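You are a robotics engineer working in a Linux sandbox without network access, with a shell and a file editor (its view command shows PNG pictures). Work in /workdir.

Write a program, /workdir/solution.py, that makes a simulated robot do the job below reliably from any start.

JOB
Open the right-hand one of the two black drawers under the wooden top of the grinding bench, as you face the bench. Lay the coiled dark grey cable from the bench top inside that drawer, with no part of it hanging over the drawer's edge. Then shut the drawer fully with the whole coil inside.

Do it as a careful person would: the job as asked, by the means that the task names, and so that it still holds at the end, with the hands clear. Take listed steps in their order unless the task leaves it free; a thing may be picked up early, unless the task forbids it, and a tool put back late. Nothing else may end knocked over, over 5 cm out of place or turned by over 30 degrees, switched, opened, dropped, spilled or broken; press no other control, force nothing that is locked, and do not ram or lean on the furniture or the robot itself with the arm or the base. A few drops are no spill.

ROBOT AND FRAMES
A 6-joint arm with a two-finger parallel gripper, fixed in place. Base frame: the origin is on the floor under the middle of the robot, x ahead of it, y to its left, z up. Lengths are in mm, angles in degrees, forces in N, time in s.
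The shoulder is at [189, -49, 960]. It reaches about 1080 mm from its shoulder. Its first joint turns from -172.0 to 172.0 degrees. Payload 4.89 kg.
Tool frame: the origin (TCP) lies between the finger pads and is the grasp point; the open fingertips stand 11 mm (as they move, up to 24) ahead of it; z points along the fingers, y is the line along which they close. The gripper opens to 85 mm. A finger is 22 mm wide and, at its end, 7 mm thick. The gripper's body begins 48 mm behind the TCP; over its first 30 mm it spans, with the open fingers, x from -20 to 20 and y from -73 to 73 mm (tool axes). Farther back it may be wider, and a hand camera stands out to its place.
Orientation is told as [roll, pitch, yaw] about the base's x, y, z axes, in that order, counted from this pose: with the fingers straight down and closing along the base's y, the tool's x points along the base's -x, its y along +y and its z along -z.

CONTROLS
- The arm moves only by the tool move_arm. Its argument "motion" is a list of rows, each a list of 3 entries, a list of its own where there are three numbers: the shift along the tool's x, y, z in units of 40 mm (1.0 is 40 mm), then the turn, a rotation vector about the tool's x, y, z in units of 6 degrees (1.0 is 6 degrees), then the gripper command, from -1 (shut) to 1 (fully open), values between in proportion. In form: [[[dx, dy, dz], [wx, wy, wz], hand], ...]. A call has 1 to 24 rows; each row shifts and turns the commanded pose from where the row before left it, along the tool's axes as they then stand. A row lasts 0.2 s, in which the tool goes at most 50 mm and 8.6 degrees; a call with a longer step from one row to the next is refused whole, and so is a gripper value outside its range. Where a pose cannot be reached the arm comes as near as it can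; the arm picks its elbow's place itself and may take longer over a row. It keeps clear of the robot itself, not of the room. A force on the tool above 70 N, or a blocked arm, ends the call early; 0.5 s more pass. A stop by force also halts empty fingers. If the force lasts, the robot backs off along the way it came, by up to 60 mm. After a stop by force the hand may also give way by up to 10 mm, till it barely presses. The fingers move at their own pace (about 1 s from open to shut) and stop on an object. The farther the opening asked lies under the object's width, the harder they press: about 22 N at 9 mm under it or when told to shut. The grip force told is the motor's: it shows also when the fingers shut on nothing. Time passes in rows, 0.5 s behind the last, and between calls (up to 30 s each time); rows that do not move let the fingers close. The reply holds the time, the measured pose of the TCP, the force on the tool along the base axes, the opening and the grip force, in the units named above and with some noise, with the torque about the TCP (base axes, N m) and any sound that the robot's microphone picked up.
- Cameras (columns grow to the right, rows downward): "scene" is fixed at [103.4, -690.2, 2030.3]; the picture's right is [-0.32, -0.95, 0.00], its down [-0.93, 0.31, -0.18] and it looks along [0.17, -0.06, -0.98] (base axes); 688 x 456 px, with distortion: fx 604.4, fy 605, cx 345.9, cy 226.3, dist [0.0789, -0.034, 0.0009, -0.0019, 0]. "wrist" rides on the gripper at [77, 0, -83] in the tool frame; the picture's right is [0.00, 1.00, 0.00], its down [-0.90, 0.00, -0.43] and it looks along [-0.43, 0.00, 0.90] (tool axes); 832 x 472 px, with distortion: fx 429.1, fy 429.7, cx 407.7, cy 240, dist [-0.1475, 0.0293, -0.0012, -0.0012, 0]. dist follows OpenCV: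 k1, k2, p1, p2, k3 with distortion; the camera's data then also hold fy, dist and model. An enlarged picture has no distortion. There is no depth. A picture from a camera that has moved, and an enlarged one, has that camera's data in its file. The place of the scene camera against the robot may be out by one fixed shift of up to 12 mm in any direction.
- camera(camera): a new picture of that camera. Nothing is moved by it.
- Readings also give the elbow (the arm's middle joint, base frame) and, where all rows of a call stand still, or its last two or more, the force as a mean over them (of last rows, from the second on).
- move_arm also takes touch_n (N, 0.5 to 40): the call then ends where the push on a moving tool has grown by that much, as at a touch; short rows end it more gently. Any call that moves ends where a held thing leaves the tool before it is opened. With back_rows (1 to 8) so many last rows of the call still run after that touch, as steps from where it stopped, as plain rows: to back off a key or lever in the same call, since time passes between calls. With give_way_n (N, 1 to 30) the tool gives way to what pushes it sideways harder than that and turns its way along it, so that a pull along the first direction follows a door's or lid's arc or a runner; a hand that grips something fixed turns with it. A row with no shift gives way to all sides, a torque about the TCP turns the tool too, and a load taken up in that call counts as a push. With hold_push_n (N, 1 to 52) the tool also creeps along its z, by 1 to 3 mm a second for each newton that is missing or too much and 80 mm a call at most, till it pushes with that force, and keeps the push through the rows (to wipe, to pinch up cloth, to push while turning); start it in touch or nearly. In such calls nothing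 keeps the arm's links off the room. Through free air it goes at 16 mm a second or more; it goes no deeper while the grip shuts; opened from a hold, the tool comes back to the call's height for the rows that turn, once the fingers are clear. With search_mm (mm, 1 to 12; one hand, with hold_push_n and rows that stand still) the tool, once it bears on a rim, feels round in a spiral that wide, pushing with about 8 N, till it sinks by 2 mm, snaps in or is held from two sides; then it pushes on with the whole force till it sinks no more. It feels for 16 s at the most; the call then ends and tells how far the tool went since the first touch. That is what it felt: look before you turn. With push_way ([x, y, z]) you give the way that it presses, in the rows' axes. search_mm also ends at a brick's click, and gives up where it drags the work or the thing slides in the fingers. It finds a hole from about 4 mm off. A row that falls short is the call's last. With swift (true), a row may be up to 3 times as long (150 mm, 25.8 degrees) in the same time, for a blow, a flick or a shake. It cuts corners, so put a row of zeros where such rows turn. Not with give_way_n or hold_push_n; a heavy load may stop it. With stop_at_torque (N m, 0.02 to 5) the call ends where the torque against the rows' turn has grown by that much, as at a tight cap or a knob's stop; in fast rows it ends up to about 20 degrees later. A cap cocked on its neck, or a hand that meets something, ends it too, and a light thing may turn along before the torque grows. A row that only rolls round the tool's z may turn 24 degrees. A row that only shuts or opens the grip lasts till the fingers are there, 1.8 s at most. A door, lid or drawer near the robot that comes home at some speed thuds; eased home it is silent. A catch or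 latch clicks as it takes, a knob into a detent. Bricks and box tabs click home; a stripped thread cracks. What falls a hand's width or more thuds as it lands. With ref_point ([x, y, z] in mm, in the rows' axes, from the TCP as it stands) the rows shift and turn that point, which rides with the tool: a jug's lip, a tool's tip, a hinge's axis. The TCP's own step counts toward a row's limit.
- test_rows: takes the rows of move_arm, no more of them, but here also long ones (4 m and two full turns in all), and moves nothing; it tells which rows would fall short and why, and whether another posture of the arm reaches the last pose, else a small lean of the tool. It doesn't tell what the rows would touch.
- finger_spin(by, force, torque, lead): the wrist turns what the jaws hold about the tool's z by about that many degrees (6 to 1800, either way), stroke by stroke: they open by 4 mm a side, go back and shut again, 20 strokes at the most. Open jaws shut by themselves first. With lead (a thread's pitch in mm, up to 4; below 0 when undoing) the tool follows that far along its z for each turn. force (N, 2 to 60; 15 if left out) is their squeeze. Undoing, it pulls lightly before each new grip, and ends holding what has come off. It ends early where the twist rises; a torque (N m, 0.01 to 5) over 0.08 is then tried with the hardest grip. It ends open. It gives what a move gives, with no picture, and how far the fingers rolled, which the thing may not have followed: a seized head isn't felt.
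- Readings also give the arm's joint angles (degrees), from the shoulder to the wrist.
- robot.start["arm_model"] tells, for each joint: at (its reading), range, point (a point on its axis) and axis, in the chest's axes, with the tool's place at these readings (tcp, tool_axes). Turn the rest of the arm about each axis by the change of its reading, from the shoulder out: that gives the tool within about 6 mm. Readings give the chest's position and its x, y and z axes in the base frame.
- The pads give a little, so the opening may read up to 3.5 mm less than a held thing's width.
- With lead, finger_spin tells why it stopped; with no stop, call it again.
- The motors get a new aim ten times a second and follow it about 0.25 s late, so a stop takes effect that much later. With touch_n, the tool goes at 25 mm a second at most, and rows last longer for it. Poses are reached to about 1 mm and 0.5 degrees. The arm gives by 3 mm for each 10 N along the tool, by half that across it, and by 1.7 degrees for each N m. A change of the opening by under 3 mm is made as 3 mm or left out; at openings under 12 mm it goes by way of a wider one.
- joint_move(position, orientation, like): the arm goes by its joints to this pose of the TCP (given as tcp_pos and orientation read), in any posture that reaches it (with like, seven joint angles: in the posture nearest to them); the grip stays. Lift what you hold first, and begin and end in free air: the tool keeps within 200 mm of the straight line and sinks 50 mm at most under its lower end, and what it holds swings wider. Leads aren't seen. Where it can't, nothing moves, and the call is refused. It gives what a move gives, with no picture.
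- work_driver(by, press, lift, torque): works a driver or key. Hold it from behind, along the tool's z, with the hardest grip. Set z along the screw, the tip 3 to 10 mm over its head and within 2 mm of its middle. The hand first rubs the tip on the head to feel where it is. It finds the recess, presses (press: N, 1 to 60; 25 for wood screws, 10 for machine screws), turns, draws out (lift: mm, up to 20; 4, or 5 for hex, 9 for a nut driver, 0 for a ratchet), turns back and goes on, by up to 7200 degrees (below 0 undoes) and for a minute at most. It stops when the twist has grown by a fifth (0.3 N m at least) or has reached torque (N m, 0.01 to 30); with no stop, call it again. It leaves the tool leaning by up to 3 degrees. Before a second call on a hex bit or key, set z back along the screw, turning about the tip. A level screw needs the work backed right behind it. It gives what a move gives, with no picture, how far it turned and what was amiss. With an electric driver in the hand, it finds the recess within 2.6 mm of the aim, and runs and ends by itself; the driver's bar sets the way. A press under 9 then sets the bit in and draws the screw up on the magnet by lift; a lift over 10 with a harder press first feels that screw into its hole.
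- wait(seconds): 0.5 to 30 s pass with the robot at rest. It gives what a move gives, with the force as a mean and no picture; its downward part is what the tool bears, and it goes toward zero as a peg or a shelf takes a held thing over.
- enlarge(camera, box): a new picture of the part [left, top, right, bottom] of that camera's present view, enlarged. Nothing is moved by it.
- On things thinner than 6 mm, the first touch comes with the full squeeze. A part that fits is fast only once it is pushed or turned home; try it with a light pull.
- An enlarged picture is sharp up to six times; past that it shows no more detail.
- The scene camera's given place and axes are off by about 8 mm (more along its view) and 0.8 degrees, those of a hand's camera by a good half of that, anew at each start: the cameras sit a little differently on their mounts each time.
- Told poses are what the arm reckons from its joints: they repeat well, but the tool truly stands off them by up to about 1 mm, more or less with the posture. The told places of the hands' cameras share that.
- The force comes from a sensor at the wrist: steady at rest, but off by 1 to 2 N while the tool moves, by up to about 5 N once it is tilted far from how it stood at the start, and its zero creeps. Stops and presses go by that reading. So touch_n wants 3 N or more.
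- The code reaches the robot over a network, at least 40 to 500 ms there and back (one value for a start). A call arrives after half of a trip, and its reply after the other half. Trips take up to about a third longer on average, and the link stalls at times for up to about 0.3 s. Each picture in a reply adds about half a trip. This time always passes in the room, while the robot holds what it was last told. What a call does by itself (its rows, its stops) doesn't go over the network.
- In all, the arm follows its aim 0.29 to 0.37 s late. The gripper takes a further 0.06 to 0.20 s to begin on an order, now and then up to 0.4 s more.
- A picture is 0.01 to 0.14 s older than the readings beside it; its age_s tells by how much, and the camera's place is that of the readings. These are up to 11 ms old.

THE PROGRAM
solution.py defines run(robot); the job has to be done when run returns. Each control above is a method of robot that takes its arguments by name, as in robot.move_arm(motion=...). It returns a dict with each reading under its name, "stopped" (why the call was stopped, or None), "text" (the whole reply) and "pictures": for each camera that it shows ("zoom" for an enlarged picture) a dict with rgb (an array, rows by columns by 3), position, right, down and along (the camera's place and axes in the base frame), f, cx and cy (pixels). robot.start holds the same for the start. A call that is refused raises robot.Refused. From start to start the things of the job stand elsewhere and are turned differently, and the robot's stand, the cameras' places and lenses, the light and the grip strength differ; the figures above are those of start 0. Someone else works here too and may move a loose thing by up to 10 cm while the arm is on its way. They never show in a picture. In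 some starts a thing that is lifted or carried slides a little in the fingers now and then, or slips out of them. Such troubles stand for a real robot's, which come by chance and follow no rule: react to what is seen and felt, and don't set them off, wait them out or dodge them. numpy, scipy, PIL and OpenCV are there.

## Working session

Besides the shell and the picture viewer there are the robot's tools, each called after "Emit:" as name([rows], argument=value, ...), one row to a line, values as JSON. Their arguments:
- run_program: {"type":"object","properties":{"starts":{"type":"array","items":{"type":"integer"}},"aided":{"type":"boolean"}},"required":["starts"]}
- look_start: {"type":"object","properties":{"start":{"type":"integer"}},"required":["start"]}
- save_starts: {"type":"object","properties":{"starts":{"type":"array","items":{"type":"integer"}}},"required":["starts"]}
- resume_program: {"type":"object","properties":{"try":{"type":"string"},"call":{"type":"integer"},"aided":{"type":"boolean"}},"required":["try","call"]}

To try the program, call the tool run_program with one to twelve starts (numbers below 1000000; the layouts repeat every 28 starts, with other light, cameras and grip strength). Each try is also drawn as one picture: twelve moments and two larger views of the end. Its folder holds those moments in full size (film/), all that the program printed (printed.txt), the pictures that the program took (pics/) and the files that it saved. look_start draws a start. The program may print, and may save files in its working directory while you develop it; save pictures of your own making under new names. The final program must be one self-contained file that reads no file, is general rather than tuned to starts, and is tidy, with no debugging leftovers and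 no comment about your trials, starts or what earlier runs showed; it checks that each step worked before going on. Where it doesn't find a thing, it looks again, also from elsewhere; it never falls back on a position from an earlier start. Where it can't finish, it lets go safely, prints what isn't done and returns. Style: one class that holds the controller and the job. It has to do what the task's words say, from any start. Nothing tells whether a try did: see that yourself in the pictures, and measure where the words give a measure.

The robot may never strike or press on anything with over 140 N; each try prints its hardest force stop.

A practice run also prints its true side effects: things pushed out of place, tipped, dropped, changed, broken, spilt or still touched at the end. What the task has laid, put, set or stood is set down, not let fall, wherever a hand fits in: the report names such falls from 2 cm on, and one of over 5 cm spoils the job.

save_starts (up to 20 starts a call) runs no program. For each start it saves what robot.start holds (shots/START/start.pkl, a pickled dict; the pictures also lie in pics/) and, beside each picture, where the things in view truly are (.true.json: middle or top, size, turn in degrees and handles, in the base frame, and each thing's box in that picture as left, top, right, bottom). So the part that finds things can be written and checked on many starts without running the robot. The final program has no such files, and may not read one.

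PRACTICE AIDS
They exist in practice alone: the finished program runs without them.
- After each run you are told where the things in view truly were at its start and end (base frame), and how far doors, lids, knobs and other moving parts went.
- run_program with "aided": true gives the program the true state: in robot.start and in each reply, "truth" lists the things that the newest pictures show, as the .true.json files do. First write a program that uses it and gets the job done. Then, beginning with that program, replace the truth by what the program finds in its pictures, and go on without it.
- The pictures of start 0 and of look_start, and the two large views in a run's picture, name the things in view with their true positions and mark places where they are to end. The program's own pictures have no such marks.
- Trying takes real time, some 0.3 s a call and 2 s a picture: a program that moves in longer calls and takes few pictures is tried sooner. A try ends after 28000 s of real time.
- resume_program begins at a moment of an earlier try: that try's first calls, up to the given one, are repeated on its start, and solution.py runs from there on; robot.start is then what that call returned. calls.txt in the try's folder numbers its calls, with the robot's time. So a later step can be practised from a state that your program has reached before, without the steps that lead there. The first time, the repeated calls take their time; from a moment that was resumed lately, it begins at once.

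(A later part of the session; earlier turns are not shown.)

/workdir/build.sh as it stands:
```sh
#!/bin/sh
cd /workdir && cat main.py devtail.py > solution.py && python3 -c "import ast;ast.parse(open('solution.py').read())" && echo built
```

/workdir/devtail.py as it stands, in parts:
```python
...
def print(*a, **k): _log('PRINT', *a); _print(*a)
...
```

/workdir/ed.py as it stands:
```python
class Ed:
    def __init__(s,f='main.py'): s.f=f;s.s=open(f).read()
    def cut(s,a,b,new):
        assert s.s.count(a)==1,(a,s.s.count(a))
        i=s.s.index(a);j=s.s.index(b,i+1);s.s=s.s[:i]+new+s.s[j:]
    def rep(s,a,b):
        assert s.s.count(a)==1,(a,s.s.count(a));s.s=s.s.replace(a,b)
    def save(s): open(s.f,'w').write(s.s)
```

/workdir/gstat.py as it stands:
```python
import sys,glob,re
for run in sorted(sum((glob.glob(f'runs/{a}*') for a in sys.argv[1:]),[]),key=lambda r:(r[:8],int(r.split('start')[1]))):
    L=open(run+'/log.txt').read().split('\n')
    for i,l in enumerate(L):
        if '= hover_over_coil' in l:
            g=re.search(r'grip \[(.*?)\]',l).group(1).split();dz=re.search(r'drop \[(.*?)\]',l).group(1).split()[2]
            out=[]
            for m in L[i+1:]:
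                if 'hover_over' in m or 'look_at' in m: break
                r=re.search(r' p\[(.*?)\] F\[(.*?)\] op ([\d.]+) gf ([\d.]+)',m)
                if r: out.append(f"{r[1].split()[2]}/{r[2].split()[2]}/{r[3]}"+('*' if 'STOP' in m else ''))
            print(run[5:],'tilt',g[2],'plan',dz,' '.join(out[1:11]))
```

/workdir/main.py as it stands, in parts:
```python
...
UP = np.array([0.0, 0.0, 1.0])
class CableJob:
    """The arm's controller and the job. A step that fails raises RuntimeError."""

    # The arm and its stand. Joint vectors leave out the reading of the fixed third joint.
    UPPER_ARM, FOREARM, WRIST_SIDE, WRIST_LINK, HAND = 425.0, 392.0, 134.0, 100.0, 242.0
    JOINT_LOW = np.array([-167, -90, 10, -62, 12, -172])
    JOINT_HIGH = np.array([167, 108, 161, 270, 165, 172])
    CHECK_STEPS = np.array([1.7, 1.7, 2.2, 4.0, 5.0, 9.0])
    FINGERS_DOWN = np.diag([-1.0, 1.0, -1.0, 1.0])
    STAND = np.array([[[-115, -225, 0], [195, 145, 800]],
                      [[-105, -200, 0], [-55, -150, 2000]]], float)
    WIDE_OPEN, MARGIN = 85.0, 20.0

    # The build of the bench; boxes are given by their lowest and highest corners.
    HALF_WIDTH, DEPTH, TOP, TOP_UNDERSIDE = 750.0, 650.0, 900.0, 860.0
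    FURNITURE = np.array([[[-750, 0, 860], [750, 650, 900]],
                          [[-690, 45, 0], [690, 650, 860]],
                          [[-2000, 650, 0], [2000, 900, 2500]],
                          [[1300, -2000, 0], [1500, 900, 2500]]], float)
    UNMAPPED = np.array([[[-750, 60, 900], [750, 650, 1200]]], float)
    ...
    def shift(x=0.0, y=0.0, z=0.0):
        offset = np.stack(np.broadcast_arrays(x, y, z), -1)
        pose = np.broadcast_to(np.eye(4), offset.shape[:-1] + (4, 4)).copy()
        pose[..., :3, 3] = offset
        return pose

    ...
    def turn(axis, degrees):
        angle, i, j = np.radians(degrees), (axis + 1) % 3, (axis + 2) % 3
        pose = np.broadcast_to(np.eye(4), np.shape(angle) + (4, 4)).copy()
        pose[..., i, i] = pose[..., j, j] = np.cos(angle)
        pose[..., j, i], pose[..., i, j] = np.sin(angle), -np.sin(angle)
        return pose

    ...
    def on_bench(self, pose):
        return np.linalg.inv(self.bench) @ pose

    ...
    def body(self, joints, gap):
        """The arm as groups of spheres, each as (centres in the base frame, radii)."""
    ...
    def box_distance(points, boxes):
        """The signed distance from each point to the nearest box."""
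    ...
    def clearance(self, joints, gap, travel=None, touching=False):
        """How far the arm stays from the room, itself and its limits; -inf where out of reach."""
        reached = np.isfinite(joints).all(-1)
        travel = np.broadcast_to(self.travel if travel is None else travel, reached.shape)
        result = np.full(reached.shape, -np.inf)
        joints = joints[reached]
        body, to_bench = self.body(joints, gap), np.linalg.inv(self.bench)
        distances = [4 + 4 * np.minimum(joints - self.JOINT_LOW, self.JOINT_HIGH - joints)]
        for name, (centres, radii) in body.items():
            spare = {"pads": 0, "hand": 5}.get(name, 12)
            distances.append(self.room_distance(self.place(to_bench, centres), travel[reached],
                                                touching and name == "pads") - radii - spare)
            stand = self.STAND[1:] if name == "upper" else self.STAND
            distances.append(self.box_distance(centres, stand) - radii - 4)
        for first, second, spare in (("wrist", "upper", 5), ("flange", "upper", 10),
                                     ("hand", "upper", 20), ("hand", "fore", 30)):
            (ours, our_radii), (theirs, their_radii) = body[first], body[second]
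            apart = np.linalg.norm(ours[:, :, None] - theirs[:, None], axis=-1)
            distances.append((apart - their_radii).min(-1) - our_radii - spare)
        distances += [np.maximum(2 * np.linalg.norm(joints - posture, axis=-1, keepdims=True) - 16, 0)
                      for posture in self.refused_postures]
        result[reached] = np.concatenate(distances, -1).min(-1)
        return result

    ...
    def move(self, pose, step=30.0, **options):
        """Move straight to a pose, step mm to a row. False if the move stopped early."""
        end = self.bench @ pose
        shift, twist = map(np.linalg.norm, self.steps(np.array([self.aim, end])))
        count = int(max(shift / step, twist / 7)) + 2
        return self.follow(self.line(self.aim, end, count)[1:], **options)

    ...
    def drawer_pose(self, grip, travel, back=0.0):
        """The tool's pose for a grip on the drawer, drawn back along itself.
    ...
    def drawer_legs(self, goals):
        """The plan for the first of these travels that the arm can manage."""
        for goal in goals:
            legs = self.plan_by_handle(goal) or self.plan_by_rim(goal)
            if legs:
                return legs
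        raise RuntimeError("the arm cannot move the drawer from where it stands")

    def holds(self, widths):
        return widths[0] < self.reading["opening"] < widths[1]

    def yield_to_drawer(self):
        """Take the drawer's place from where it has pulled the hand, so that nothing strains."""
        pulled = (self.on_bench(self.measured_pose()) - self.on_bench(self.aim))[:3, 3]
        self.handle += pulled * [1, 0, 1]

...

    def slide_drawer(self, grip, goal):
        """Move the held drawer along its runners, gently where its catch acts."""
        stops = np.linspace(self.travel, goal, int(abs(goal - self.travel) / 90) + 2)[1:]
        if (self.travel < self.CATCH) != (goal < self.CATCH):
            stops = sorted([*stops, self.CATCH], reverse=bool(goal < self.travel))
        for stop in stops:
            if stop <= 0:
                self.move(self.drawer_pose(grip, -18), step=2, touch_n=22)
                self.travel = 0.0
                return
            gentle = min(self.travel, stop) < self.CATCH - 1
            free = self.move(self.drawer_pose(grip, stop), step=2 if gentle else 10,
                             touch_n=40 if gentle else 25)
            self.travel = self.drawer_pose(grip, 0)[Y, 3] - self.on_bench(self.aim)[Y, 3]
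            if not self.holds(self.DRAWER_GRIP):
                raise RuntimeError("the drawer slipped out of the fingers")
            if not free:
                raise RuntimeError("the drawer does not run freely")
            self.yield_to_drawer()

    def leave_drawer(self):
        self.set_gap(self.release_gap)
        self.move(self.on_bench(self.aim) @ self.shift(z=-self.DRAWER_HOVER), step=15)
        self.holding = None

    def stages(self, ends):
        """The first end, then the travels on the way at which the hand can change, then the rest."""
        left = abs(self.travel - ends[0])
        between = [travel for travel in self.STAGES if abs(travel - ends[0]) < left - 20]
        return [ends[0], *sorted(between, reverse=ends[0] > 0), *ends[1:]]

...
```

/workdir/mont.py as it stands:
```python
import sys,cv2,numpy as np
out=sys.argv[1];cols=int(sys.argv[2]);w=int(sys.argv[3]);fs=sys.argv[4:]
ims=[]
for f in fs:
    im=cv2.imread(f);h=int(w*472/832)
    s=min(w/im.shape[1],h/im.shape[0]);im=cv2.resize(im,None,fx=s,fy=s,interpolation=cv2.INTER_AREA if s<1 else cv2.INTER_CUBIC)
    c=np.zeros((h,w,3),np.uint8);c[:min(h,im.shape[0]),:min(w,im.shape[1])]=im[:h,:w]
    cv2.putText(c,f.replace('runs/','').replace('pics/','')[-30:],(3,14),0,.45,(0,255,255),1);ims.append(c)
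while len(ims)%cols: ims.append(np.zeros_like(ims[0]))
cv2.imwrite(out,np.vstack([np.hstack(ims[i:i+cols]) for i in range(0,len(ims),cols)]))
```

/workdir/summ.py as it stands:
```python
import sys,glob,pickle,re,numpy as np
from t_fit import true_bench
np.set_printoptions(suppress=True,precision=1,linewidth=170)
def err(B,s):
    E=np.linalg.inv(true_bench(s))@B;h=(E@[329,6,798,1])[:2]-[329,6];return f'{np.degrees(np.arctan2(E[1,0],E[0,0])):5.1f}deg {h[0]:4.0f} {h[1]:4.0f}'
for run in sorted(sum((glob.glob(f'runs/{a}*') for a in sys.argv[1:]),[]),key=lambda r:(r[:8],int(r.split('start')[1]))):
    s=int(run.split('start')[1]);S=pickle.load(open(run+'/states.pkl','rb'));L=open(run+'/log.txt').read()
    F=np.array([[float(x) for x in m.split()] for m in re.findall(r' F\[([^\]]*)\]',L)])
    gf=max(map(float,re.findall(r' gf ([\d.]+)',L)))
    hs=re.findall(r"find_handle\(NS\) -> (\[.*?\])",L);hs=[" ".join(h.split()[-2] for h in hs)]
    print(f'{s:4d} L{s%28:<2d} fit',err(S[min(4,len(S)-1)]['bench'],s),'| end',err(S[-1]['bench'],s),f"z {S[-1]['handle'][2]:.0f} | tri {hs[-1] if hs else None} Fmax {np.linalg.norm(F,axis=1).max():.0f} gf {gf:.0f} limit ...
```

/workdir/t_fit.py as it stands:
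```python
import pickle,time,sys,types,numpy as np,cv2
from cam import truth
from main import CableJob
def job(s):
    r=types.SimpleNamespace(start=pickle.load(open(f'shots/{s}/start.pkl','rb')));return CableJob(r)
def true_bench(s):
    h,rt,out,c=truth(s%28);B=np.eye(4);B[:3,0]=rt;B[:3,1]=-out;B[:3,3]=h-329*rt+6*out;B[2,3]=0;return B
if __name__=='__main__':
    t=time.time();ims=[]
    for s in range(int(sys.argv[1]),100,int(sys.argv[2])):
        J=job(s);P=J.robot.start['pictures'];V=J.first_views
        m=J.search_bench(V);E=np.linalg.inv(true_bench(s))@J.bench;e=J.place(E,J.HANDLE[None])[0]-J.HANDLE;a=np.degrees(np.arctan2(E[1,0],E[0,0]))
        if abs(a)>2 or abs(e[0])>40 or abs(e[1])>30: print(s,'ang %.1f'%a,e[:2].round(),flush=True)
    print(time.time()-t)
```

```bash
cd /workdir; cut -c1-220 runs/020_start48/log.txt | tail -n 42; python3 summ.py 020; python3 gstat.py 020; grep -c "  ! " runs/020_*/log.txt
```

```text
#10 t26 move_arm 5  p[328.8 -46.8 808.7] F[-0.7  1.   0.7] op 36.4 gf 0.1 q[-13  65 132 264  33  71]
  = feel_front() -> None  [0.9s] travel 0.0
  = survey() -> None  [5.0s] travel 0.0
  = drawer_legs([290.00, 165.00, 135.00, 100.00, 60.00, 270.00, 255.00, 240.00]) -> [[[78.  0.  1.  0.], 82.86], [[70. 10.  1.  0.], 290.00]]  [0.2s] travel 0.0
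#11 t27 move_arm 1  p[328.8 -46.6 808.7] F[-0.6  0.8  0.5] op 36.4 gf 0.0 q[-13  65 132 264  33  71]
#12 t30 move_arm 10 {'touch_n': 8} p[329.1   0.3 798.6] F[-1.1  0.1  0.8] op 36.4 gf 0.0 q[ -7  65 125 260  39  75]
#13 t31 move_arm 1  p[329.3   0.5 799.6] F[-0.5  0.8  4.2] op 11.2 gf 38.3 q[ -7  65 125 260  39  75]
  = take_drawer([78.  0.  1.  0.]) -> None  [0.0s] travel 0.0
#14 t35 move_arm 13 {'touch_n': 40} p[329.  -22.5 799.6] F[-1.3  6.7  6.2] op 11.2 gf 37.9 q[-10  65 128 263  36  73]
#15 t38 move_arm 6 {'touch_n': 25} p[328.4 -81.  799.5] F[-2.6  5.5  2. ] op 11.2 gf 38.1 q[-19  68 136 268  28  66]
  = slide_drawer([78.  0.  1.  0.], 82.86) -> None  [0.0s] travel 82.9
#16 t40 move_arm 1  p[328.3 -81.  799.6] F[-1.1  0.9  0.3] op 29.6 gf 0.1 q[-19  68 136 268  28  66]
#17 t44 move_arm 14 {'touch_n': 12} p[329.2 -81.9 799.7] F[-0.5  0.8  0.2] op 29.6 gf 0.1 q[-21  56 142 231  24  39]
#18 t45 move_arm 1  p[329.1 -81.7 800.2] F[-1.9  2.4  0.9] op 11.2 gf 38.0 q[-21  56 142 231  23  39]
  = change_grip([78.  0.  1.  0.], [70. 10.  1.  0.]) -> None  [0.0s] travel 82.9
#19 t49 move_arm 7 {'touch_n': 25} p[ 328.3 -149.9  800.2] F[-0.9  5.5  1.2] op 11.2 gf 38.3 q[-33  49 154 204  20   5]
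#20 t52 move_arm 7 {'touch_n': 25} p[ 327.8 -205.9  800.1] F[-0.7  5.9  5.1] op 11.2 gf 37.3 q[-46  33 160 162  23 -30] TXT out of reach, approached as far as the arm can: row 7 (row 7: the arm would meet the robot's bod
  ! slide_drawer: RuntimeError the drawer does not run freely
  ! open_drawer: RuntimeError the drawer does not run freely
PRINT Trouble while trying to open the drawer: the drawer does not run freely.
#21 t54 move_arm 1  p[ 327.8 -206.1  800.1] F[-0.5  0.9  0.4] op 35.7 gf 0.0 q[-46  33 160 162  23 -30]
#22 t55 move_arm 4  p[ 327.7 -208.   800.3] F[-0.6  1.   0.7] op 35.7 gf 0.1 q[-47  33 160 161  23 -31] TXT out of reach, approached as far as the arm can: row 1 (row 1: the arm would meet the robot's body; short by 12.0
  = leave_drawer() -> None  [0.0s] travel 206.3
  = let_go() -> None  [0.0s] travel 206.3
  ! look_at: RuntimeError the hand camera cannot be brought to a place to look from
  ! open_drawer: RuntimeError the hand camera cannot be brought to a place to look from
PRINT Trouble while trying to open the drawer: the hand camera cannot be brought to a place to look from.
  = let_go() -> None  [0.0s] travel 206.3
  ! look_at: RuntimeError the hand camera cannot be brought to a place to look from
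  ! open_drawer: RuntimeError the hand camera cannot be brought to a place to look from
PRINT Trouble while trying to open the drawer: the hand camera cannot be brought to a place to look from.
  = let_go() -> None  [0.0s] travel 206.3
  ! look_at: RuntimeError the hand camera cannot be brought to a place to look from
  ! open_drawer: RuntimeError the hand camera cannot be brought to a place to look from
PRINT Trouble while trying to open the drawer: the hand camera cannot be brought to a place to look from.
  = let_go() -> None  [0.0s] travel 206.3
  ! look_at: RuntimeError the hand camera cannot be brought to a place to look from
  ! open_drawer: RuntimeError the hand camera cannot be brought to a place to look from
PRINT Trouble while trying to open the drawer: the hand camera cannot be brought to a place to look from.
  = let_go() -> None  [0.0s] travel 206.3
PRINT Not done: open the drawer, lay the coil in it, shut it.
BENCH [0.7147168646786284, -0.6994138998789995] [353.5241239845458, 491.7523988359713] handle(base) [591.6 267.2 798.2]
  31 L3  fit   0.2deg    8   -3 | end   0.7deg   -0    2 z 798 | tri 798. 1.5 1.5 Fmax 9 gf 24 limit 0 exc 0
  42 L14 fit  -1.2deg   -2   -9 | end  -0.9deg   -3    2 z 797 | tri 798. 2. 2. Fmax 8 gf 42 limit 0 exc 0
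  47 L19 fit  -1.2deg   13   -6 | end  -0.1deg   -1    2 z 798 | tri 798. 1.5 2. Fmax 9 gf 29 limit 0 exc 0
  48 L20 fit   0.6deg   11  -10 | end   0.6deg   11  -10 z 798 | tri 798. Fmax 9 gf 38 limit 0 exc 10
  49 L21 fit  -1.2deg  -12  -11 | end  -0.7deg   -0    1 z 798 | tri 798. 798. 798. Fmax 9 gf 40 limit 0 exc 0
  61 L5  fit  -0.0deg  -10   -0 | end   0.0deg   -2    2 z 799 | tri 798. 799. 799. Fmax 11 gf 35 limit 0 exc 0
  78 L22 fit  -0.3deg   -7  -17 | end   0.0deg   -2    2 z 798 | tri 798. -2.5 -1.5 Fmax 9 gf 28 limit 0 exc 0
  81 L25 fit  -0.1deg   27  -15 | end  -0.4deg    2    0 z 798 | tri 798. 3. 3. Fmax 9 gf 21 limit 0 exc 0
  82 L26 fit  -0.2deg    9  -11 | end   0.4deg   -1    1 z 797 | tri 798. 2. 1.5 Fmax 10 gf 37 limit 0 exc 0
  83 L27 fit  -0.4deg    3   -8 | end   0.5deg   -1    0 z 797 | tri 798. 4.5 4. Fmax 12 gf 44 limit 0 exc 0
  85 L1  fit  -0.5deg  -24   -4 | end   0.1deg    2    1 z 799 | tri 798. 799. 799. Fmax 11 gf 35 limit 0 exc 0
  98 L14 fit   0.0deg  -21   -2 | end   0.1deg   -3    2 z 799 | tri 798. 2. 799. Fmax 10 gf 42 limit 0 exc 0
020_start31 tilt 16. plan 774.8 922.5/1./52.4* 927.5/-0.7/52.4 928.4/0./22.7 996.8/-3.1/22.4 999.9/-3.5/22.4 900.3/-2.7/22.4 782.1/-2.7/22.4 775.7/-1.5/22.4* 775.7/0.5/41.6 1000.3/0./41.6
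020_start42 tilt 0. plan 771.8 920./0.9/52.3* 925.1/-0.1/52.3 925.6/0.7/25.2 995./-3.6/25.2 999.7/-3.3/25.2 897.9/-3.1/25.2 780.4/-3.3/25.2 772.7/-2.3/25.2* 772.7/0.1/42.5 1000.1/-0.2/42.5
020_start47 tilt 0. plan 772.4 920.1/1.2/52.5* 925./0.1/52.5 925.2/0.7/23.4 995.1/-4./23.4 1000.1/-3.1/23.4 897.2/-3.4/23.4 779.6/-2.9/23.4 772.3/-2./23.4* 772.4/0.5/41.6 1000.5/0./41.6
020_start49 tilt 0. plan 772.4 920.5/1.4/52.5* 925.7/0.2/52.5 926./-0.3/25.3 994.5/-3.7/25.3 999.5/-3./25.3 897.7/-2.7/25.3 779.6/-3.1/25.3 773.3/-1.7/25.3* 773.4/0.5/42.4 999.8/-0.6/42.4
020_start61 tilt 0. plan 772.8 921.1/0.6/52.0* 926./-0.5/52.0 926.5/1.6/25.6 994.7/-3.7/25.6 1000.2/-3.8/25.6 897.5/-3./25.6 780.2/-3./25.6 773.7/-2.5/25.6* 773.7/-0.2/41.6 999.7/-0.2/41.6
020_start78 tilt 0. plan 772.1 919.9/1.3/52.5* 925./-0.4/52.5 925.1/0./21.5 995.7/-3.5/21.5 999.7/-3.5/21.5 897.5/-2.9/21.5 780./-2.5/21.5 772.5/-1.4/21.5* 772.6/0.3/41.5 1000.1/0./41.5
020_start81 tilt 16. plan 775.4 922.4/0.1/51.9* 927.7/-0.4/51.9 927.8/0.4/28.1 996.1/-3.8/27.3 1000.2/-3.9/27.3 901./-3.8/27.3 783.2/-3.2/27.3 775.3/-1.5/27.3* 775.4/0.1/41.5 999.4/0./41.5
020_start82 tilt 16. plan 775. 922.2/1.2/52.3* 927.5/0./52.3 928.4/2.9/21.6 997./-3.9/21.6 999.9/-4.3/21.6 900.4/-4.3/21.6 782.8/-4.2/21.6 775.6/-2.7/21.6* 775.6/-0.5/42.0 1000.6/-0.9/42.0
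020_start83 tilt 0. plan 772.6 920.2/1.2/52.4* 925.6/-0.5/52.4 925.6/0.8/21.6 994.2/-3.5/21.6 999.6/-3.3/21.6 897.4/-3.1/21.6 779.4/-2.8/21.6 772.8/-2./21.6* 772.9/0.6/42.4 999.9/-0.8/42.4
020_start85 tilt 24. plan 775. 924./0.4/51.6* 928.8/-1.5/51.6 930.4/0.7/22.0 996.6/-5.1/21.6 999.6/-4./21.6 899.1/-4.1/21.6 780.8/-4.1/21.6 777.3/-2.4/21.6* 777.4/-0.8/42.0 999.9/-0.9/42.0
020_start98 tilt 0. plan 772.9 921.6/1.5/52.5* 927./-0.2/52.5 927.7/3.6/21.7 994.7/-3.7/21.7 1000./-3.5/21.7 898.4/-3./21.7 780.8/-2.7/21.7 774.5/-1.2/21.7* 774.6/0.3/41.6 1000.6/-0.7/41.6
runs/020_start31/log.txt:0
runs/020_start42/log.txt:0
runs/020_start47/log.txt:0
runs/020_start48/log.txt:10
runs/020_start49/log.txt:0
runs/020_start61/log.txt:0
runs/020_start78/log.txt:0
runs/020_start81/log.txt:0
runs/020_start82/log.txt:0
runs/020_start83/log.txt:0
runs/020_start85/log.txt:0
runs/020_start98/log.txt:0
```

View /workdir/runs/020_start48/film.png

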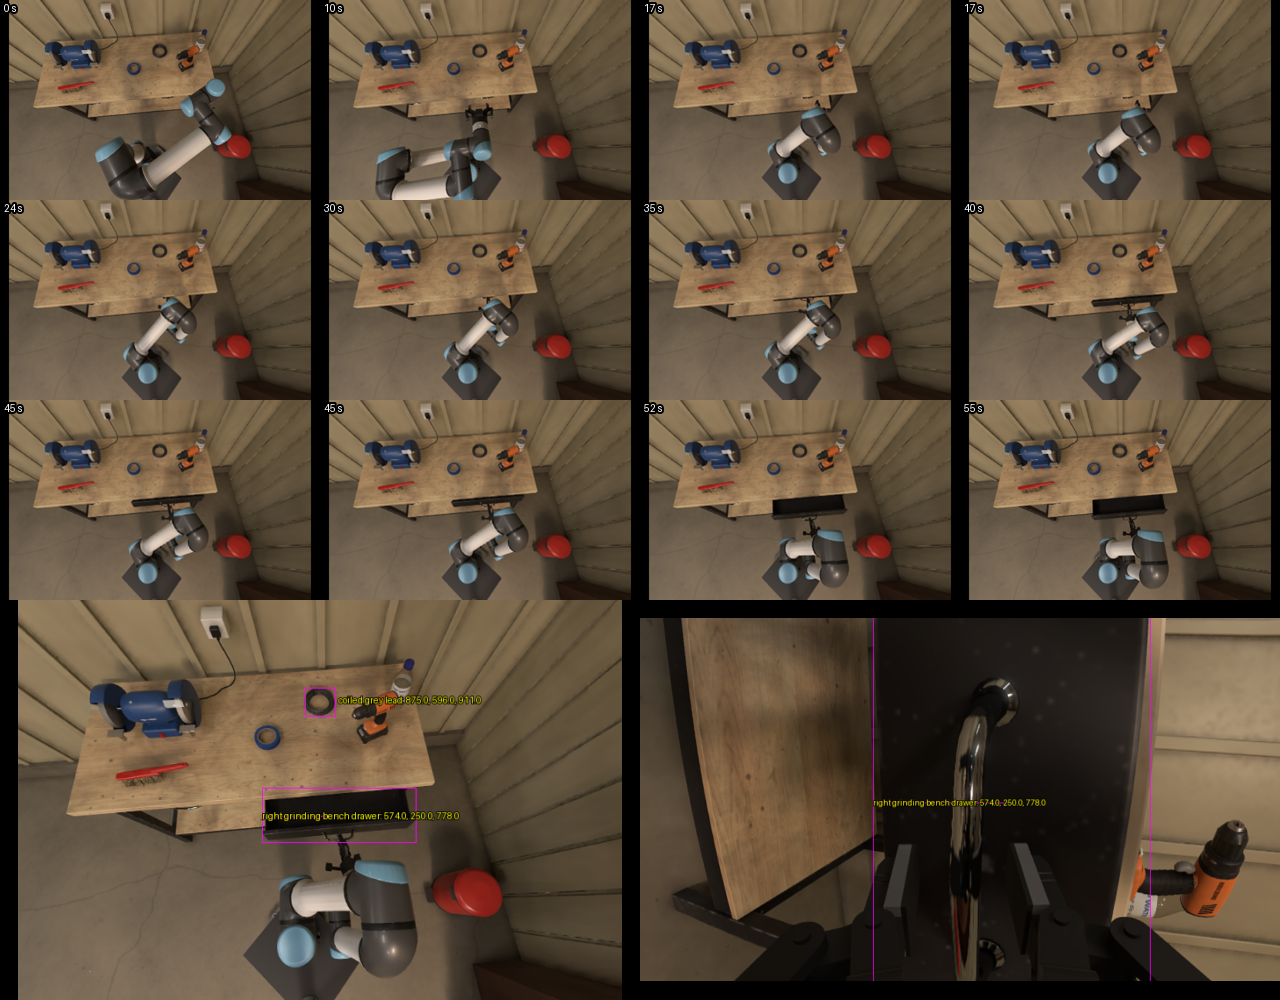

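```bash
cd /workdir; grep -h "out of reach" runs/*/log.txt | sed 's/.* q\[/q[/' | cut -c1-200 | sort | uniq | head -40; cat > t_ref.py <<'E'
import glob,re,numpy as np
from t_fit import *
np.set_printoptions(suppress=True,precision=0,linewidth=170)
def parts(J,q):
    b=J.body(q[None],30);o={}
    for n,(c,r) in b.items():
        if n!='upper': o[n+'-stand']=(J.box_distance(c,J.STAND[:1])-r).min()
        o[n+'-pole']=(J.box_distance(c,J.STAND[1:])-r).min()
    for a,z in(('wrist','upper'),('flange','upper'),('hand','upper'),('hand','fore'),('fore','upper')):
        d=np.linalg.norm(b[a][0][0][:,None]-b[z][0][0][None],axis=-1)-b[a][1][:,None]-b[z][1]
        if a=='fore': d=d[1:2,:3]
        o[a+'-'+z]=d.min()
    return o,b
rows=[]
for run in sorted(glob.glob('runs/0[12]*')):
    try: L=open(run+'/log.txt').read().split('\n')
    except: continue
    s=int(run.split('start')[1]);J=job(s if s<100 else s%28)
    for l in L:
        m=re.search(r' q\[(.*?)\]',l)
        if m:
            q=np.array(m[1].split(),float)
            if len(q)!=6: continue
            o,b=parts(J,q);k=min(o,key=o.get)
            if 'out of reach' in l: print('REFUSED',run[5:],q,{a:round(v) for a,v in o.items() if v<60},J.shoulder,b['wrist'][0][0].tolist() and b['wrist'][0][0].round().tolist(),b['fore'][0][0,1])
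            elif q[2]>151: rows.append((q[2],run[5:],q,{a:round(v) for a,v in o.items() if v<50}))
for r in sorted(rows,key=lambda r:-r[0])[:30]: print(*r[1:])
E
timeout 500 python3 t_ref.py
```

```text
q[-25  53 154 249 134 107] TXT out of reach, approached as far as the arm can: row 1 (row 1: the arm would meet the robot's body; short by 6.0 mm and 0.0 degrees)
q[-27  54 154 250 134 106] TXT out of reach, approached as far as the arm can: row 6 (row 6: the arm would meet the robot's body; short by 7.0 mm and 0.0 degrees)
q[-46  33 160 162  23 -30] TXT out of reach, approached as far as the arm can: row 7 (row 7: the arm would meet the robot's body; short by 10.0 mm and 0.0 degrees)
q[-47  33 160 161  23 -31] TXT out of reach, approached as far as the arm can: row 1 (row 1: the arm would meet the robot's body; short by 12.0 mm and 0.0 degrees)
REFUSED 017_start15 [-27.  54. 154. 250. 134. 106.] {'fore-stand': 16, 'wrist-stand': 31, 'flange-upper': 53, 'hand-fore': 31} [ 60.  -0. 960.] [[234.0, -11.0, 864.0], [253.0, 52.0, 854.0], [296.0, 30.0, 897.0]] [198. -82. 864.]
REFUSED 017_start15 [-25.  53. 154. 249. 134. 107.] {'fore-stand': 19, 'wrist-stand': 33, 'flange-upper': 54, 'hand-fore': 32} [ 60.  -0. 960.] [[235.0, -6.0, 866.0], [253.0, 58.0, 856.0], [297.0, 37.0, 900.0]] [202. -77. 866.]
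REFUSED 020_start48 [-46.  33. 160. 162.  23. -30.] {'wrist-upper': 16, 'fore-upper': 20} [ 60.  -0. 960.] [[209.0, -55.0, 935.0], [247.0, -1.0, 942.0], [286.0, -41.0, 909.0]] [ 152. -110.  935.]
REFUSED 020_start48 [-47.  33. 160. 161.  23. -31.] {'wrist-upper': 16, 'fore-upper': 20} [ 60.  -0. 960.] [[208.0, -58.0, 935.0], [247.0, -4.0, 943.0], [285.0, -45.0, 908.0]] [ 150. -112.  935.]
017_start23 [-84.   4. 160. 156.  52.   0.] {'wrist-upper': 17, 'fore-upper': 20}
017_start23 [-84.   4. 160. 156.  52.   0.] {'wrist-upper': 17, 'fore-upper': 20}
020_start48 [-46.  33. 160. 162.  23. -30.] {'wrist-upper': 16, 'fore-upper': 20}
017_start23 [-84.   4. 159. 156.  53.   0.] {'wrist-upper': 23, 'fore-upper': 27}
017_start23 [-84.   4. 159. 156.  52.   0.] {'wrist-upper': 23, 'fore-upper': 27}
018_start51 [-84.   5. 159. 156.  52.   0.] {'wrist-upper': 23, 'fore-upper': 27}
018_start51 [-84.   5. 159. 156.  52.   0.] {'wrist-upper': 23, 'fore-upper': 27}
017_start12 [-88.  11. 158. 191.  58.  51.] {'wrist-upper': 29, 'fore-upper': 34}
017_start11 [-56.  18. 157. 161.  39. -17.] {'wrist-upper': 36, 'fore-upper': 40}
017_start11 [-56.  18. 157. 161.  39. -17.] {'wrist-upper': 36, 'fore-upper': 40}
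017_start11 [-56.  17. 157. 160.  40. -18.] {'wrist-upper': 36, 'fore-upper': 40}
017_start11 [-56.  17. 157. 160.  39. -18.] {'wrist-upper': 36, 'fore-upper': 40}
017_start12 [-78.  27. 157. 223.  68.  65.] {'wrist-upper': 40, 'fore-upper': 40}
017_start15 [-18.  44. 157. 237. 139. 116.] {'wrist-upper': 43, 'hand-fore': 33, 'fore-upper': 40}
017_start23 [-91. -13. 157. 131.  54.  -9.] {'wrist-upper': 40, 'fore-upper': 40}
017_start23 [-91. -13. 157. 131.  54.  -9.] {'wrist-upper': 40, 'fore-upper': 40}
017_start23 [-90. -13. 157. 132.  54.  -8.] {'wrist-upper': 40, 'fore-upper': 40}
018_start51 [-91. -12. 157. 132.  54.  -9.] {'wrist-upper': 40, 'fore-upper': 40}
018_start51 [-91. -11. 157. 132.  54.  -9.] {'wrist-upper': 40, 'fore-upper': 40}
016_start12 [-103.    2.  156.  142.   53.   20.] {'fore-pole': 21, 'hand-stand': 26, 'wrist-upper': 45, 'fore-upper': 47}
016_start12 [-103.    2.  156.  142.   53.   20.] {'fore-pole': 21, 'hand-stand': 26, 'wrist-upper': 45, 'fore-upper': 47}
016_start12 [-102.    2.  156.  142.   54.   20.] {'fore-pole': 24, 'hand-stand': 24, 'wrist-upper': 45, 'fore-upper': 47}
016_start12 [-103.    2.  156.  142.   54.   21.] {'fore-pole': 21, 'hand-stand': 23, 'wrist-upper': 45, 'fore-upper': 47}
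016_start6 [ 39.   0. 156. 169.  60.  40.] {'wrist-upper': 43, 'fore-upper': 47}
017_start11 [-64.   2. 156. 136.  42. -30.] {'wrist-upper': 45, 'fore-upper': 47}
017_start11 [-64.   2. 156. 136.  42. -30.] {'wrist-upper': 45, 'fore-upper': 47}
017_start11 [-65.   3. 156. 135.  42. -30.] {'wrist-upper': 46, 'fore-upper': 47}
017_start15 [ -9.  19. 156. 199. 124.  86.] {'wrist-upper': 43, 'fore-upper': 47}
017_start20 [-54.   9. 156. 126.  47. -34.] {'wrist-upper': 47, 'fore-upper': 47}
017_start20 [-54.   9. 156. 126.  47. -33.] {'wrist-upper': 47, 'fore-upper': 47}
```

```bash
cd /workdir; cat > t_ref2.py <<'E'
import glob,re,numpy as np
from t_fit import *
np.set_printoptions(suppress=True,precision=0,linewidth=170)
J=job(0);Q=[];R=[];N=[]
for run in sorted(glob.glob('runs/0[012]*')):
    try: L=open(run+'/log.txt').read().split('\n')
    except: continue
    for l in L:
        m=re.search(r' q\[(.*?)\]',l)
        if m and len(m[1].split())==6: Q.append(np.array(m[1].split(),float));R.append('out of reach' in l);N.append(run[5:])
Q=np.array(Q);R=np.array(R);b=J.body(Q,30);print(len(Q),J.shoulder)
for top in (820,860,900,930):
    d=[]
    for n in('fore','wrist','flange','hand'):
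        c,r=b[n];p=c-[60,0,0];p[...,2]-=np.clip(p[...,2],800,top);d.append((np.linalg.norm(p,axis=-1)-r).min(-1))
    d=np.array(d);m=d.min(0);print(top,'refused',m[R],d.argmin(0)[R],'accepted',np.sort(m[~R])[:14]);i=np.argsort(np.where(R,1e9,m))[:6];print([(N[k],Q[k].tolist(),int(d.argmin(0)[k])) for k in i])
st=np.min([(J.box_distance(b[n][0],J.STAND[:1])-b[n][1]).min(-1) for n in('fore','wrist','flange','hand')],0);print(st[R],np.sort(st[~R])[:20]);i=np.argsort(np.where(R,1e9,st))[:8];print([(N[k],Q[k].tolist()) for k in i])
st=np.min([(J.box_distance(b[n][0],J.STAND[1:])-b[n][1]).min(-1) for n in('upper','fore','wrist','flange','hand')],0);print(st[R],np.sort(st[~R])[:20])
E
timeout 500 python3 t_ref2.py; cat t_cov.py; python3 mont.py viz/a.png 2 830 runs/020_start48/film/00* runs/020_start48/film/11* shots/33/pics/000_wrist.png shots/56/pics/000_wrist.png
```

```text
2784 [ 60.   0. 960.]
820 refused [118. 120. 136. 136.] [0 0 0 0] accepted [118. 118. 118. 126. 130. 136. 142. 148. 148. 159. 159. 159. 159. 161.]
[('017_start15', [-26.0, 54.0, 154.0, 250.0, 134.0, 106.0], 0), ('017_start15', [-26.0, 54.0, 154.0, 250.0, 134.0, 106.0], 0), ('017_start15', [-26.0, 54.0, 154.0, 250.0, 134.0, 106.0], 0), ('017_start15', [-18.0, 44.0, 157.0, 237.0, 139.0, 116.0], 0), ('020_start48', [-33.0, 49.0, 154.0, 204.0, 20.0, 5.0], 0), ('020_start48', [-46.0, 33.0, 160.0, 162.0, 23.0, -30.0], 0)]
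860 refused [112. 114. 114. 114.] [0 0 0 0] accepted [112. 112. 112. 112. 114. 121. 135. 140. 141. 141. 150. 150. 150. 153.]
[('017_start15', [-18.0, 44.0, 157.0, 237.0, 139.0, 116.0], 0), ('017_start15', [-26.0, 54.0, 154.0, 250.0, 134.0, 106.0], 0), ('017_start15', [-26.0, 54.0, 154.0, 250.0, 134.0, 106.0], 0), ('017_start15', [-26.0, 54.0, 154.0, 250.0, 134.0, 106.0], 0), ('020_start48', [-46.0, 33.0, 160.0, 162.0, 23.0, -30.0], 0), ('020_start48', [-33.0, 49.0, 154.0, 204.0, 20.0, 5.0], 0)]
900 refused [112. 114. 100. 100.] [0 0 0 0] accepted [100. 107. 112. 112. 112. 120. 125. 127. 127. 132. 132. 133. 133. 133.]
[('020_start48', [-46.0, 33.0, 160.0, 162.0, 23.0, -30.0], 0), ('017_start15', [-18.0, 44.0, 157.0, 237.0, 139.0, 116.0], 0), ('017_start15', [-26.0, 54.0, 154.0, 250.0, 134.0, 106.0], 0), ('017_start15', [-26.0, 54.0, 154.0, 250.0, 134.0, 106.0], 0), ('017_start15', [-26.0, 54.0, 154.0, 250.0, 134.0, 106.0], 0), ('020_start48', [-33.0, 49.0, 154.0, 204.0, 20.0, 5.0], 0)]
930 refused [112. 114.  96.  96.] [0 0 0 0] accepted [ 96. 107. 110. 110. 112. 112. 112. 116. 116. 117. 117. 119. 120. 120.]
[('020_start48', [-46.0, 33.0, 160.0, 162.0, 23.0, -30.0], 0), ('017_start15', [-18.0, 44.0, 157.0, 237.0, 139.0, 116.0], 0), ('017_start23', [-84.0, 4.0, 160.0, 156.0, 52.0, 0.0], 0), ('017_start23', [-84.0, 4.0, 160.0, 156.0, 52.0, 0.0], 0), ('017_start15', [-26.0, 54.0, 154.0, 250.0, 134.0, 106.0], 0), ('017_start15', [-26.0, 54.0, 154.0, 250.0, 134.0, 106.0], 0)]
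[16. 19. 86. 86.] [10. 12. 14. 15. 15. 15. 15. 15. 16. 16. 16. 17. 17. 18. 18. 18. 18. 18. 18. 18.]
[('020_start49', [-122.0, 50.0, 131.0, 214.0, 24.0, 36.0]), ('017_start23', [-61.0, 58.0, 128.0, 223.0, 14.0, 42.0]), ('017_start12', [-85.0, 64.0, 128.0, 260.0, 32.0, 75.0]), ('017_start12', [-86.0, 64.0, 128.0, 259.0, 31.0, 75.0]), ('017_start12', [-86.0, 64.0, 128.0, 259.0, 31.0, 75.0]), ('017_start21', [-122.0, 49.0, 131.0, 212.0, 24.0, 34.0]), ('017_start12', [-86.0, 64.0, 128.0, 260.0, 31.0, 75.0]), ('017_start12', [-86.0, 64.0, 128.0, 260.0, 31.0, 75.0])]
[111. 111. 111. 111.] [ 7.  7.  8.  8.  8.  8. 10. 11. 11. 12. 12. 12. 12. 13. 13. 13. 13. 13. 13. 13.]
import sys,time,numpy as np,itertools
from t_fit import job,true_bench
np.set_printoptions(suppress=True,precision=0,linewidth=150)
def seq(J):
    out=''
    for ends in (J.OPEN_TRAVELS,[0.0]):
        goal=None
        while goal not in ends:
            legs=J.drawer_legs(J.stages(ends));goal=J.travel=legs[-1][1]
            out+=' '.join(f'{a[:2]}{"R%d"%a[3] if a[3] else ""}>{b:.0f}' for a,b in legs)+' | '
    return out
J=job(3)
if sys.argv[1]=='L':
  for s in range(int(sys.argv[2]),28,2):
    J.bench=true_bench(s);J.travel=0.;t=time.time()
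    try: print(s,seq(J),'%.1fs'%(time.time()-t))
    except RuntimeError: print(s,'FAIL at',J.travel)
else:
  for h in eval(sys.argv[2]):
    print('heading',h)
    for y in (-550,-600,-650,-700,-750,-850):
        line=f'{y} '
        for x in range(-550,551,100):
            J.bench=J.turn(2,h)@J.shift(-x,-y);J.travel=0.
            try: o=seq(J);line+=' R' if 'R' in o else ' .'
            except RuntimeError: line+=' X' if J.travel==0 else ' x'
        print(line,flush=True)
```

View /workdir/viz/a.png

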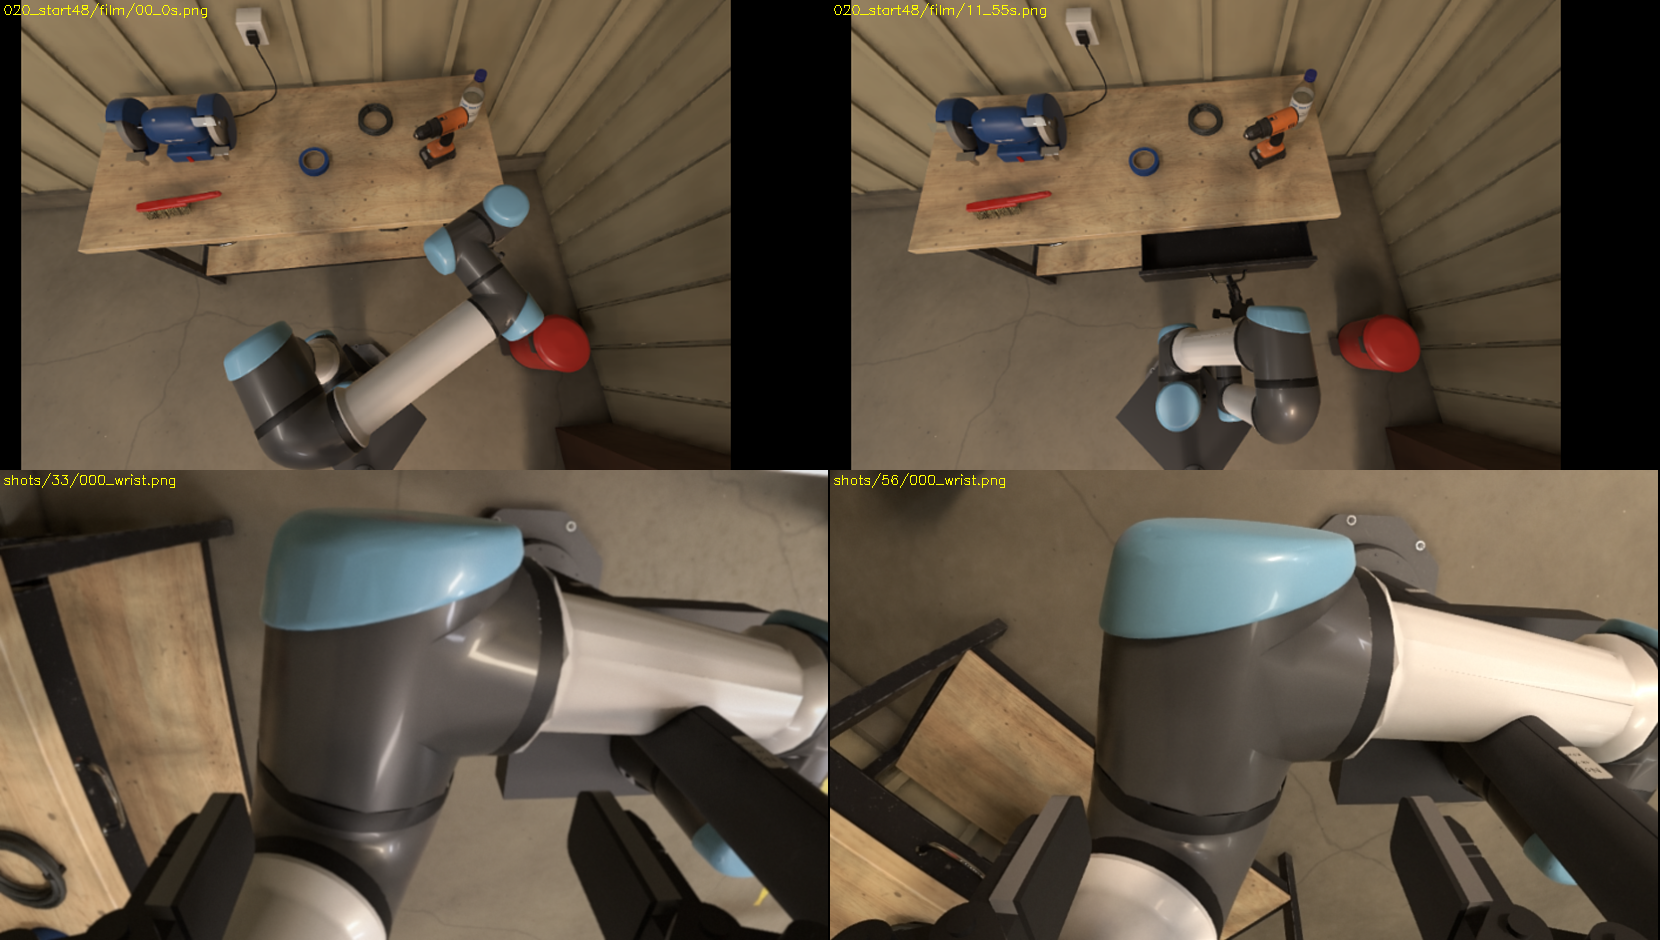

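```bash
cd /workdir; python3 - <<'E'
from ed import Ed
e=Ed()
e.rep('''            distances.append(self.box_distance(centres, stand) - radii - 4)
''','''            distances.append(self.box_distance(centres, stand) - radii - 4)
            if name != "upper":
                from_foot = np.linalg.norm(centres - self.shoulder + self.FOOT_DROP * UP, axis=-1)
                distances.append(from_foot - radii - self.FOOT_RADIUS)
''')
e.rep('''    WIDE_OPEN, MARGIN =''','''    FOOT_DROP, FOOT_RADIUS = 100.0, 120.0
    WIDE_OPEN, MARGIN =''')
e.rep("JOINT_HIGH = np.array([167, 108, 161,","JOINT_HIGH = np.array([167, 108, 160,")
e.cut('''    def slide_drawer(''','''    def leave_drawer(''','''    def slide_to(self, grip, travel, **options):
        """Move the held drawer to this travel; False if it stopped before."""
        free = self.move(self.drawer_pose(grip, travel), **options)
        self.travel = max(self.drawer_pose(grip, 0)[Y, 3] - self.on_bench(self.aim)[Y, 3], 0.0)
        if not self.holds(self.DRAWER_GRIP):
            raise RuntimeError("the drawer slipped out of the fingers")
        return free

    def slide_drawer(self, grip, goal):
        """Move the held drawer along its runners, gently where its catch acts."""
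        start = self.travel
        stops = np.linspace(start, goal, int(abs(goal - start) / 90) + 2)[1:]
        if (start < self.CATCH) != (goal < self.CATCH):
            stops = sorted([*stops, self.CATCH], reverse=bool(goal < start))
        for stop in stops:
            if stop <= 0:
                self.slide_to(grip, -18, step=2, touch_n=22)
                return
            step, push = (2, 40) if min(self.travel, stop) < self.CATCH - 1 else (10, 25)
            if not self.slide_to(grip, stop, step=step, touch_n=push):
                back = np.clip(start, self.travel - 70, self.travel + 70)
                self.slide_to(grip, back, step=5, touch_n=25)
                raise RuntimeError("the drawer could not be moved all the way")
            self.yield_to_drawer()

''')
e.save()
E
cat > t_cov2.py <<'E'
import sys,time,numpy as np
sys.argv+=['x','x'];from t_fit import job,true_bench
np.set_printoptions(suppress=True,precision=0,linewidth=150)
def seq(J):
    out=''
    for ends in (J.OPEN_TRAVELS,[0.0]):
        goal=None
        for _ in range(8):
            if goal in ends: break
            legs=J.drawer_legs(J.stages(ends));goal=J.travel=legs[-1][1]
            out+=' '.join(f'{a[:2]}{"R%d"%a[3] if a[3] else ""}>{b:.0f}' for a,b in legs)+' | '
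    return out
J=job(3);rng=np.random.default_rng(1)
for s in range(int(sys.argv[1]),28,2):
    o=[]
    for k in range(5):
        J.bench=true_bench(s)@(J.shift(329)@J.turn(2,rng.normal()*0.7)@J.shift(-329+rng.normal()*4,rng.normal()*4) if k else np.eye(4));J.travel=0.
        try: r=seq(J);o.append(r if k==0 else str(r.count('|'))+'R'*('R' in r)+('' if '>290' in r else '-'))
        except RuntimeError: o.append(f'FAIL at {J.travel}')
    print(s,*o,flush=True)
E
(timeout 500 python3 t_cov2.py 0 > /tmp/a0 &  timeout 500 python3 t_cov2.py 1 > /tmp/a1; wait); sort -n /tmp/a0 /tmp/a1
```

```text
0 [78.  0.]>104 [78.  0.]>290 | [78.  0.]>104 [78.  0.]>0 |  2 2 2 2
1 [78.  0.]>104 [78.  0.]>290 | [78.  0.]>104 [78.  0.]>0 |  2 2 2 2
2 [78.  0.]>62 [ 44. -20.]>290 | [ 44. -20.]>62 [78.  0.]>0 |  2 2 2 2
3 [78.  0.]>104 [52.  0.]>290 | [52.  0.]>104 [78.  0.]>0 |  2 2 2 2
4 [78.  0.]>104 [52.  0.]>290 | [52.  0.]>104 [78.  0.]>0 |  2 2 2 2
5 [78.  0.]>104 [52.  0.]>290 | [52.  0.]>104 [78.  0.]>0 |  2 2 2 2
6 [78.  0.]>104 [31.  0.]>290 | [31.  0.]>104 [78.  0.]>0 |  2 2 2 2
7 [78.  0.]>106 [78.  0.]>165 | [0. 0.]R-110>290 | [0. 0.]R-110>135 | [78.  0.]>106 [78.  0.]>0 |  4R 4R 4R 4R
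8 [78.  0.]>83 [37.  0.]>290 | [37.  0.]>83 [78.  0.]>0 |  2 2 2 2
9 [78.  0.]>106 [78.  0.]>165 | [0. 0.]R110>290 | [0. 0.]R110>135 | [78.  0.]>106 [78.  0.]>0 |  4R 4R 4R 4R
10 [78.  0.]>106 [78.  0.]>165 | [0. 0.]R110>290 | [0. 0.]R110>135 | [78.  0.]>106 [78.  0.]>0 |  4R 4R 4R 4R
11 [78.  0.]>104 [52.  0.]>290 | [52.  0.]>104 [78.  0.]>0 |  2 2 2 2
12 [78. 30.]>35 [44. 20.]>165 | [0. 0.]R-110>290 | [0. 0.]R110>135 | [44. 10.]>29 [78. 20.]>0 |  4R 4R 4R 4R
13 [78.  0.]>104 [ 52. -30.]>290 | [ 52. -30.]>104 [78.  0.]>0 |  2 2 2 2
14 [78.  0.]>106 [78.  0.]>165 | [0. 0.]R-110>290 | [0. 0.]R-110>135 | [78.  0.]>106 [78.  0.]>0 |  4R 4R 4R 4R
15 [ 78. -10.]>35 [ 44. -10.]>165 | [0. 0.]R-110>290 | [0. 0.]R-110>135 | [ 52. -10.]>29 [ 78. -10.]>0 |  4R 4R 4R 4R
16 [78.  0.]>104 [52.  0.]>290 | [52.  0.]>104 [78.  0.]>0 |  2 2 2 2
17 [78.  0.]>104 [78.  0.]>290 | [78.  0.]>104 [78.  0.]>0 |  2 2 2 2
18 [78.  0.]>104 [52.  0.]>290 | [52.  0.]>104 [78.  0.]>0 |  2 2 2 2
19 [78.  0.]>104 [78.  0.]>290 | [78.  0.]>104 [78.  0.]>0 |  2 2 2 2
20 [78.  0.]>62 [52. 20.]>290 | [52. 20.]>62 [78.  0.]>0 |  2 2 2 2
21 [78.  0.]>106 [70.  0.]>165 | [0. 0.]R-110>290 | [0. 0.]R-110>135 | [78.  0.]>106 [78.  0.]>0 |  4R 4R 4R 4R
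22 [78.  0.]>106 [78.  0.]>165 | [0. 0.]R110>290 | [0. 0.]R110>135 | [78.  0.]>106 [78.  0.]>0 |  4R 4R 4R 4R
23 [78. 20.]>41 [52. 20.]>290 | [52. 20.]>41 [78. 20.]>0 |  2 2 2 2
24 [78.  0.]>104 [37.  0.]>290 | [37.  0.]>104 [78.  0.]>0 |  2 2 2 2
25 [ 78. -10.]>104 [52.  0.]>290 | [52.  0.]>104 [ 78. -10.]>0 |  2 2 2 2
26 [78.  0.]>106 [78.  0.]>165 | [0. 0.]R-110>290 | [0. 0.]R110>135 | [78.  0.]>106 [78.  0.]>0 |  4R 4R 4R 4R
27 [78.  0.]>106 [78.  0.]>165 | [0. 0.]R-110>290 | [0. 0.]R110>135 | [78.  0.]>106 [78.  0.]>0 |  4R 4R 4R 4R
```

```bash
cd /workdir; ./build.sh
```

```text
built
```

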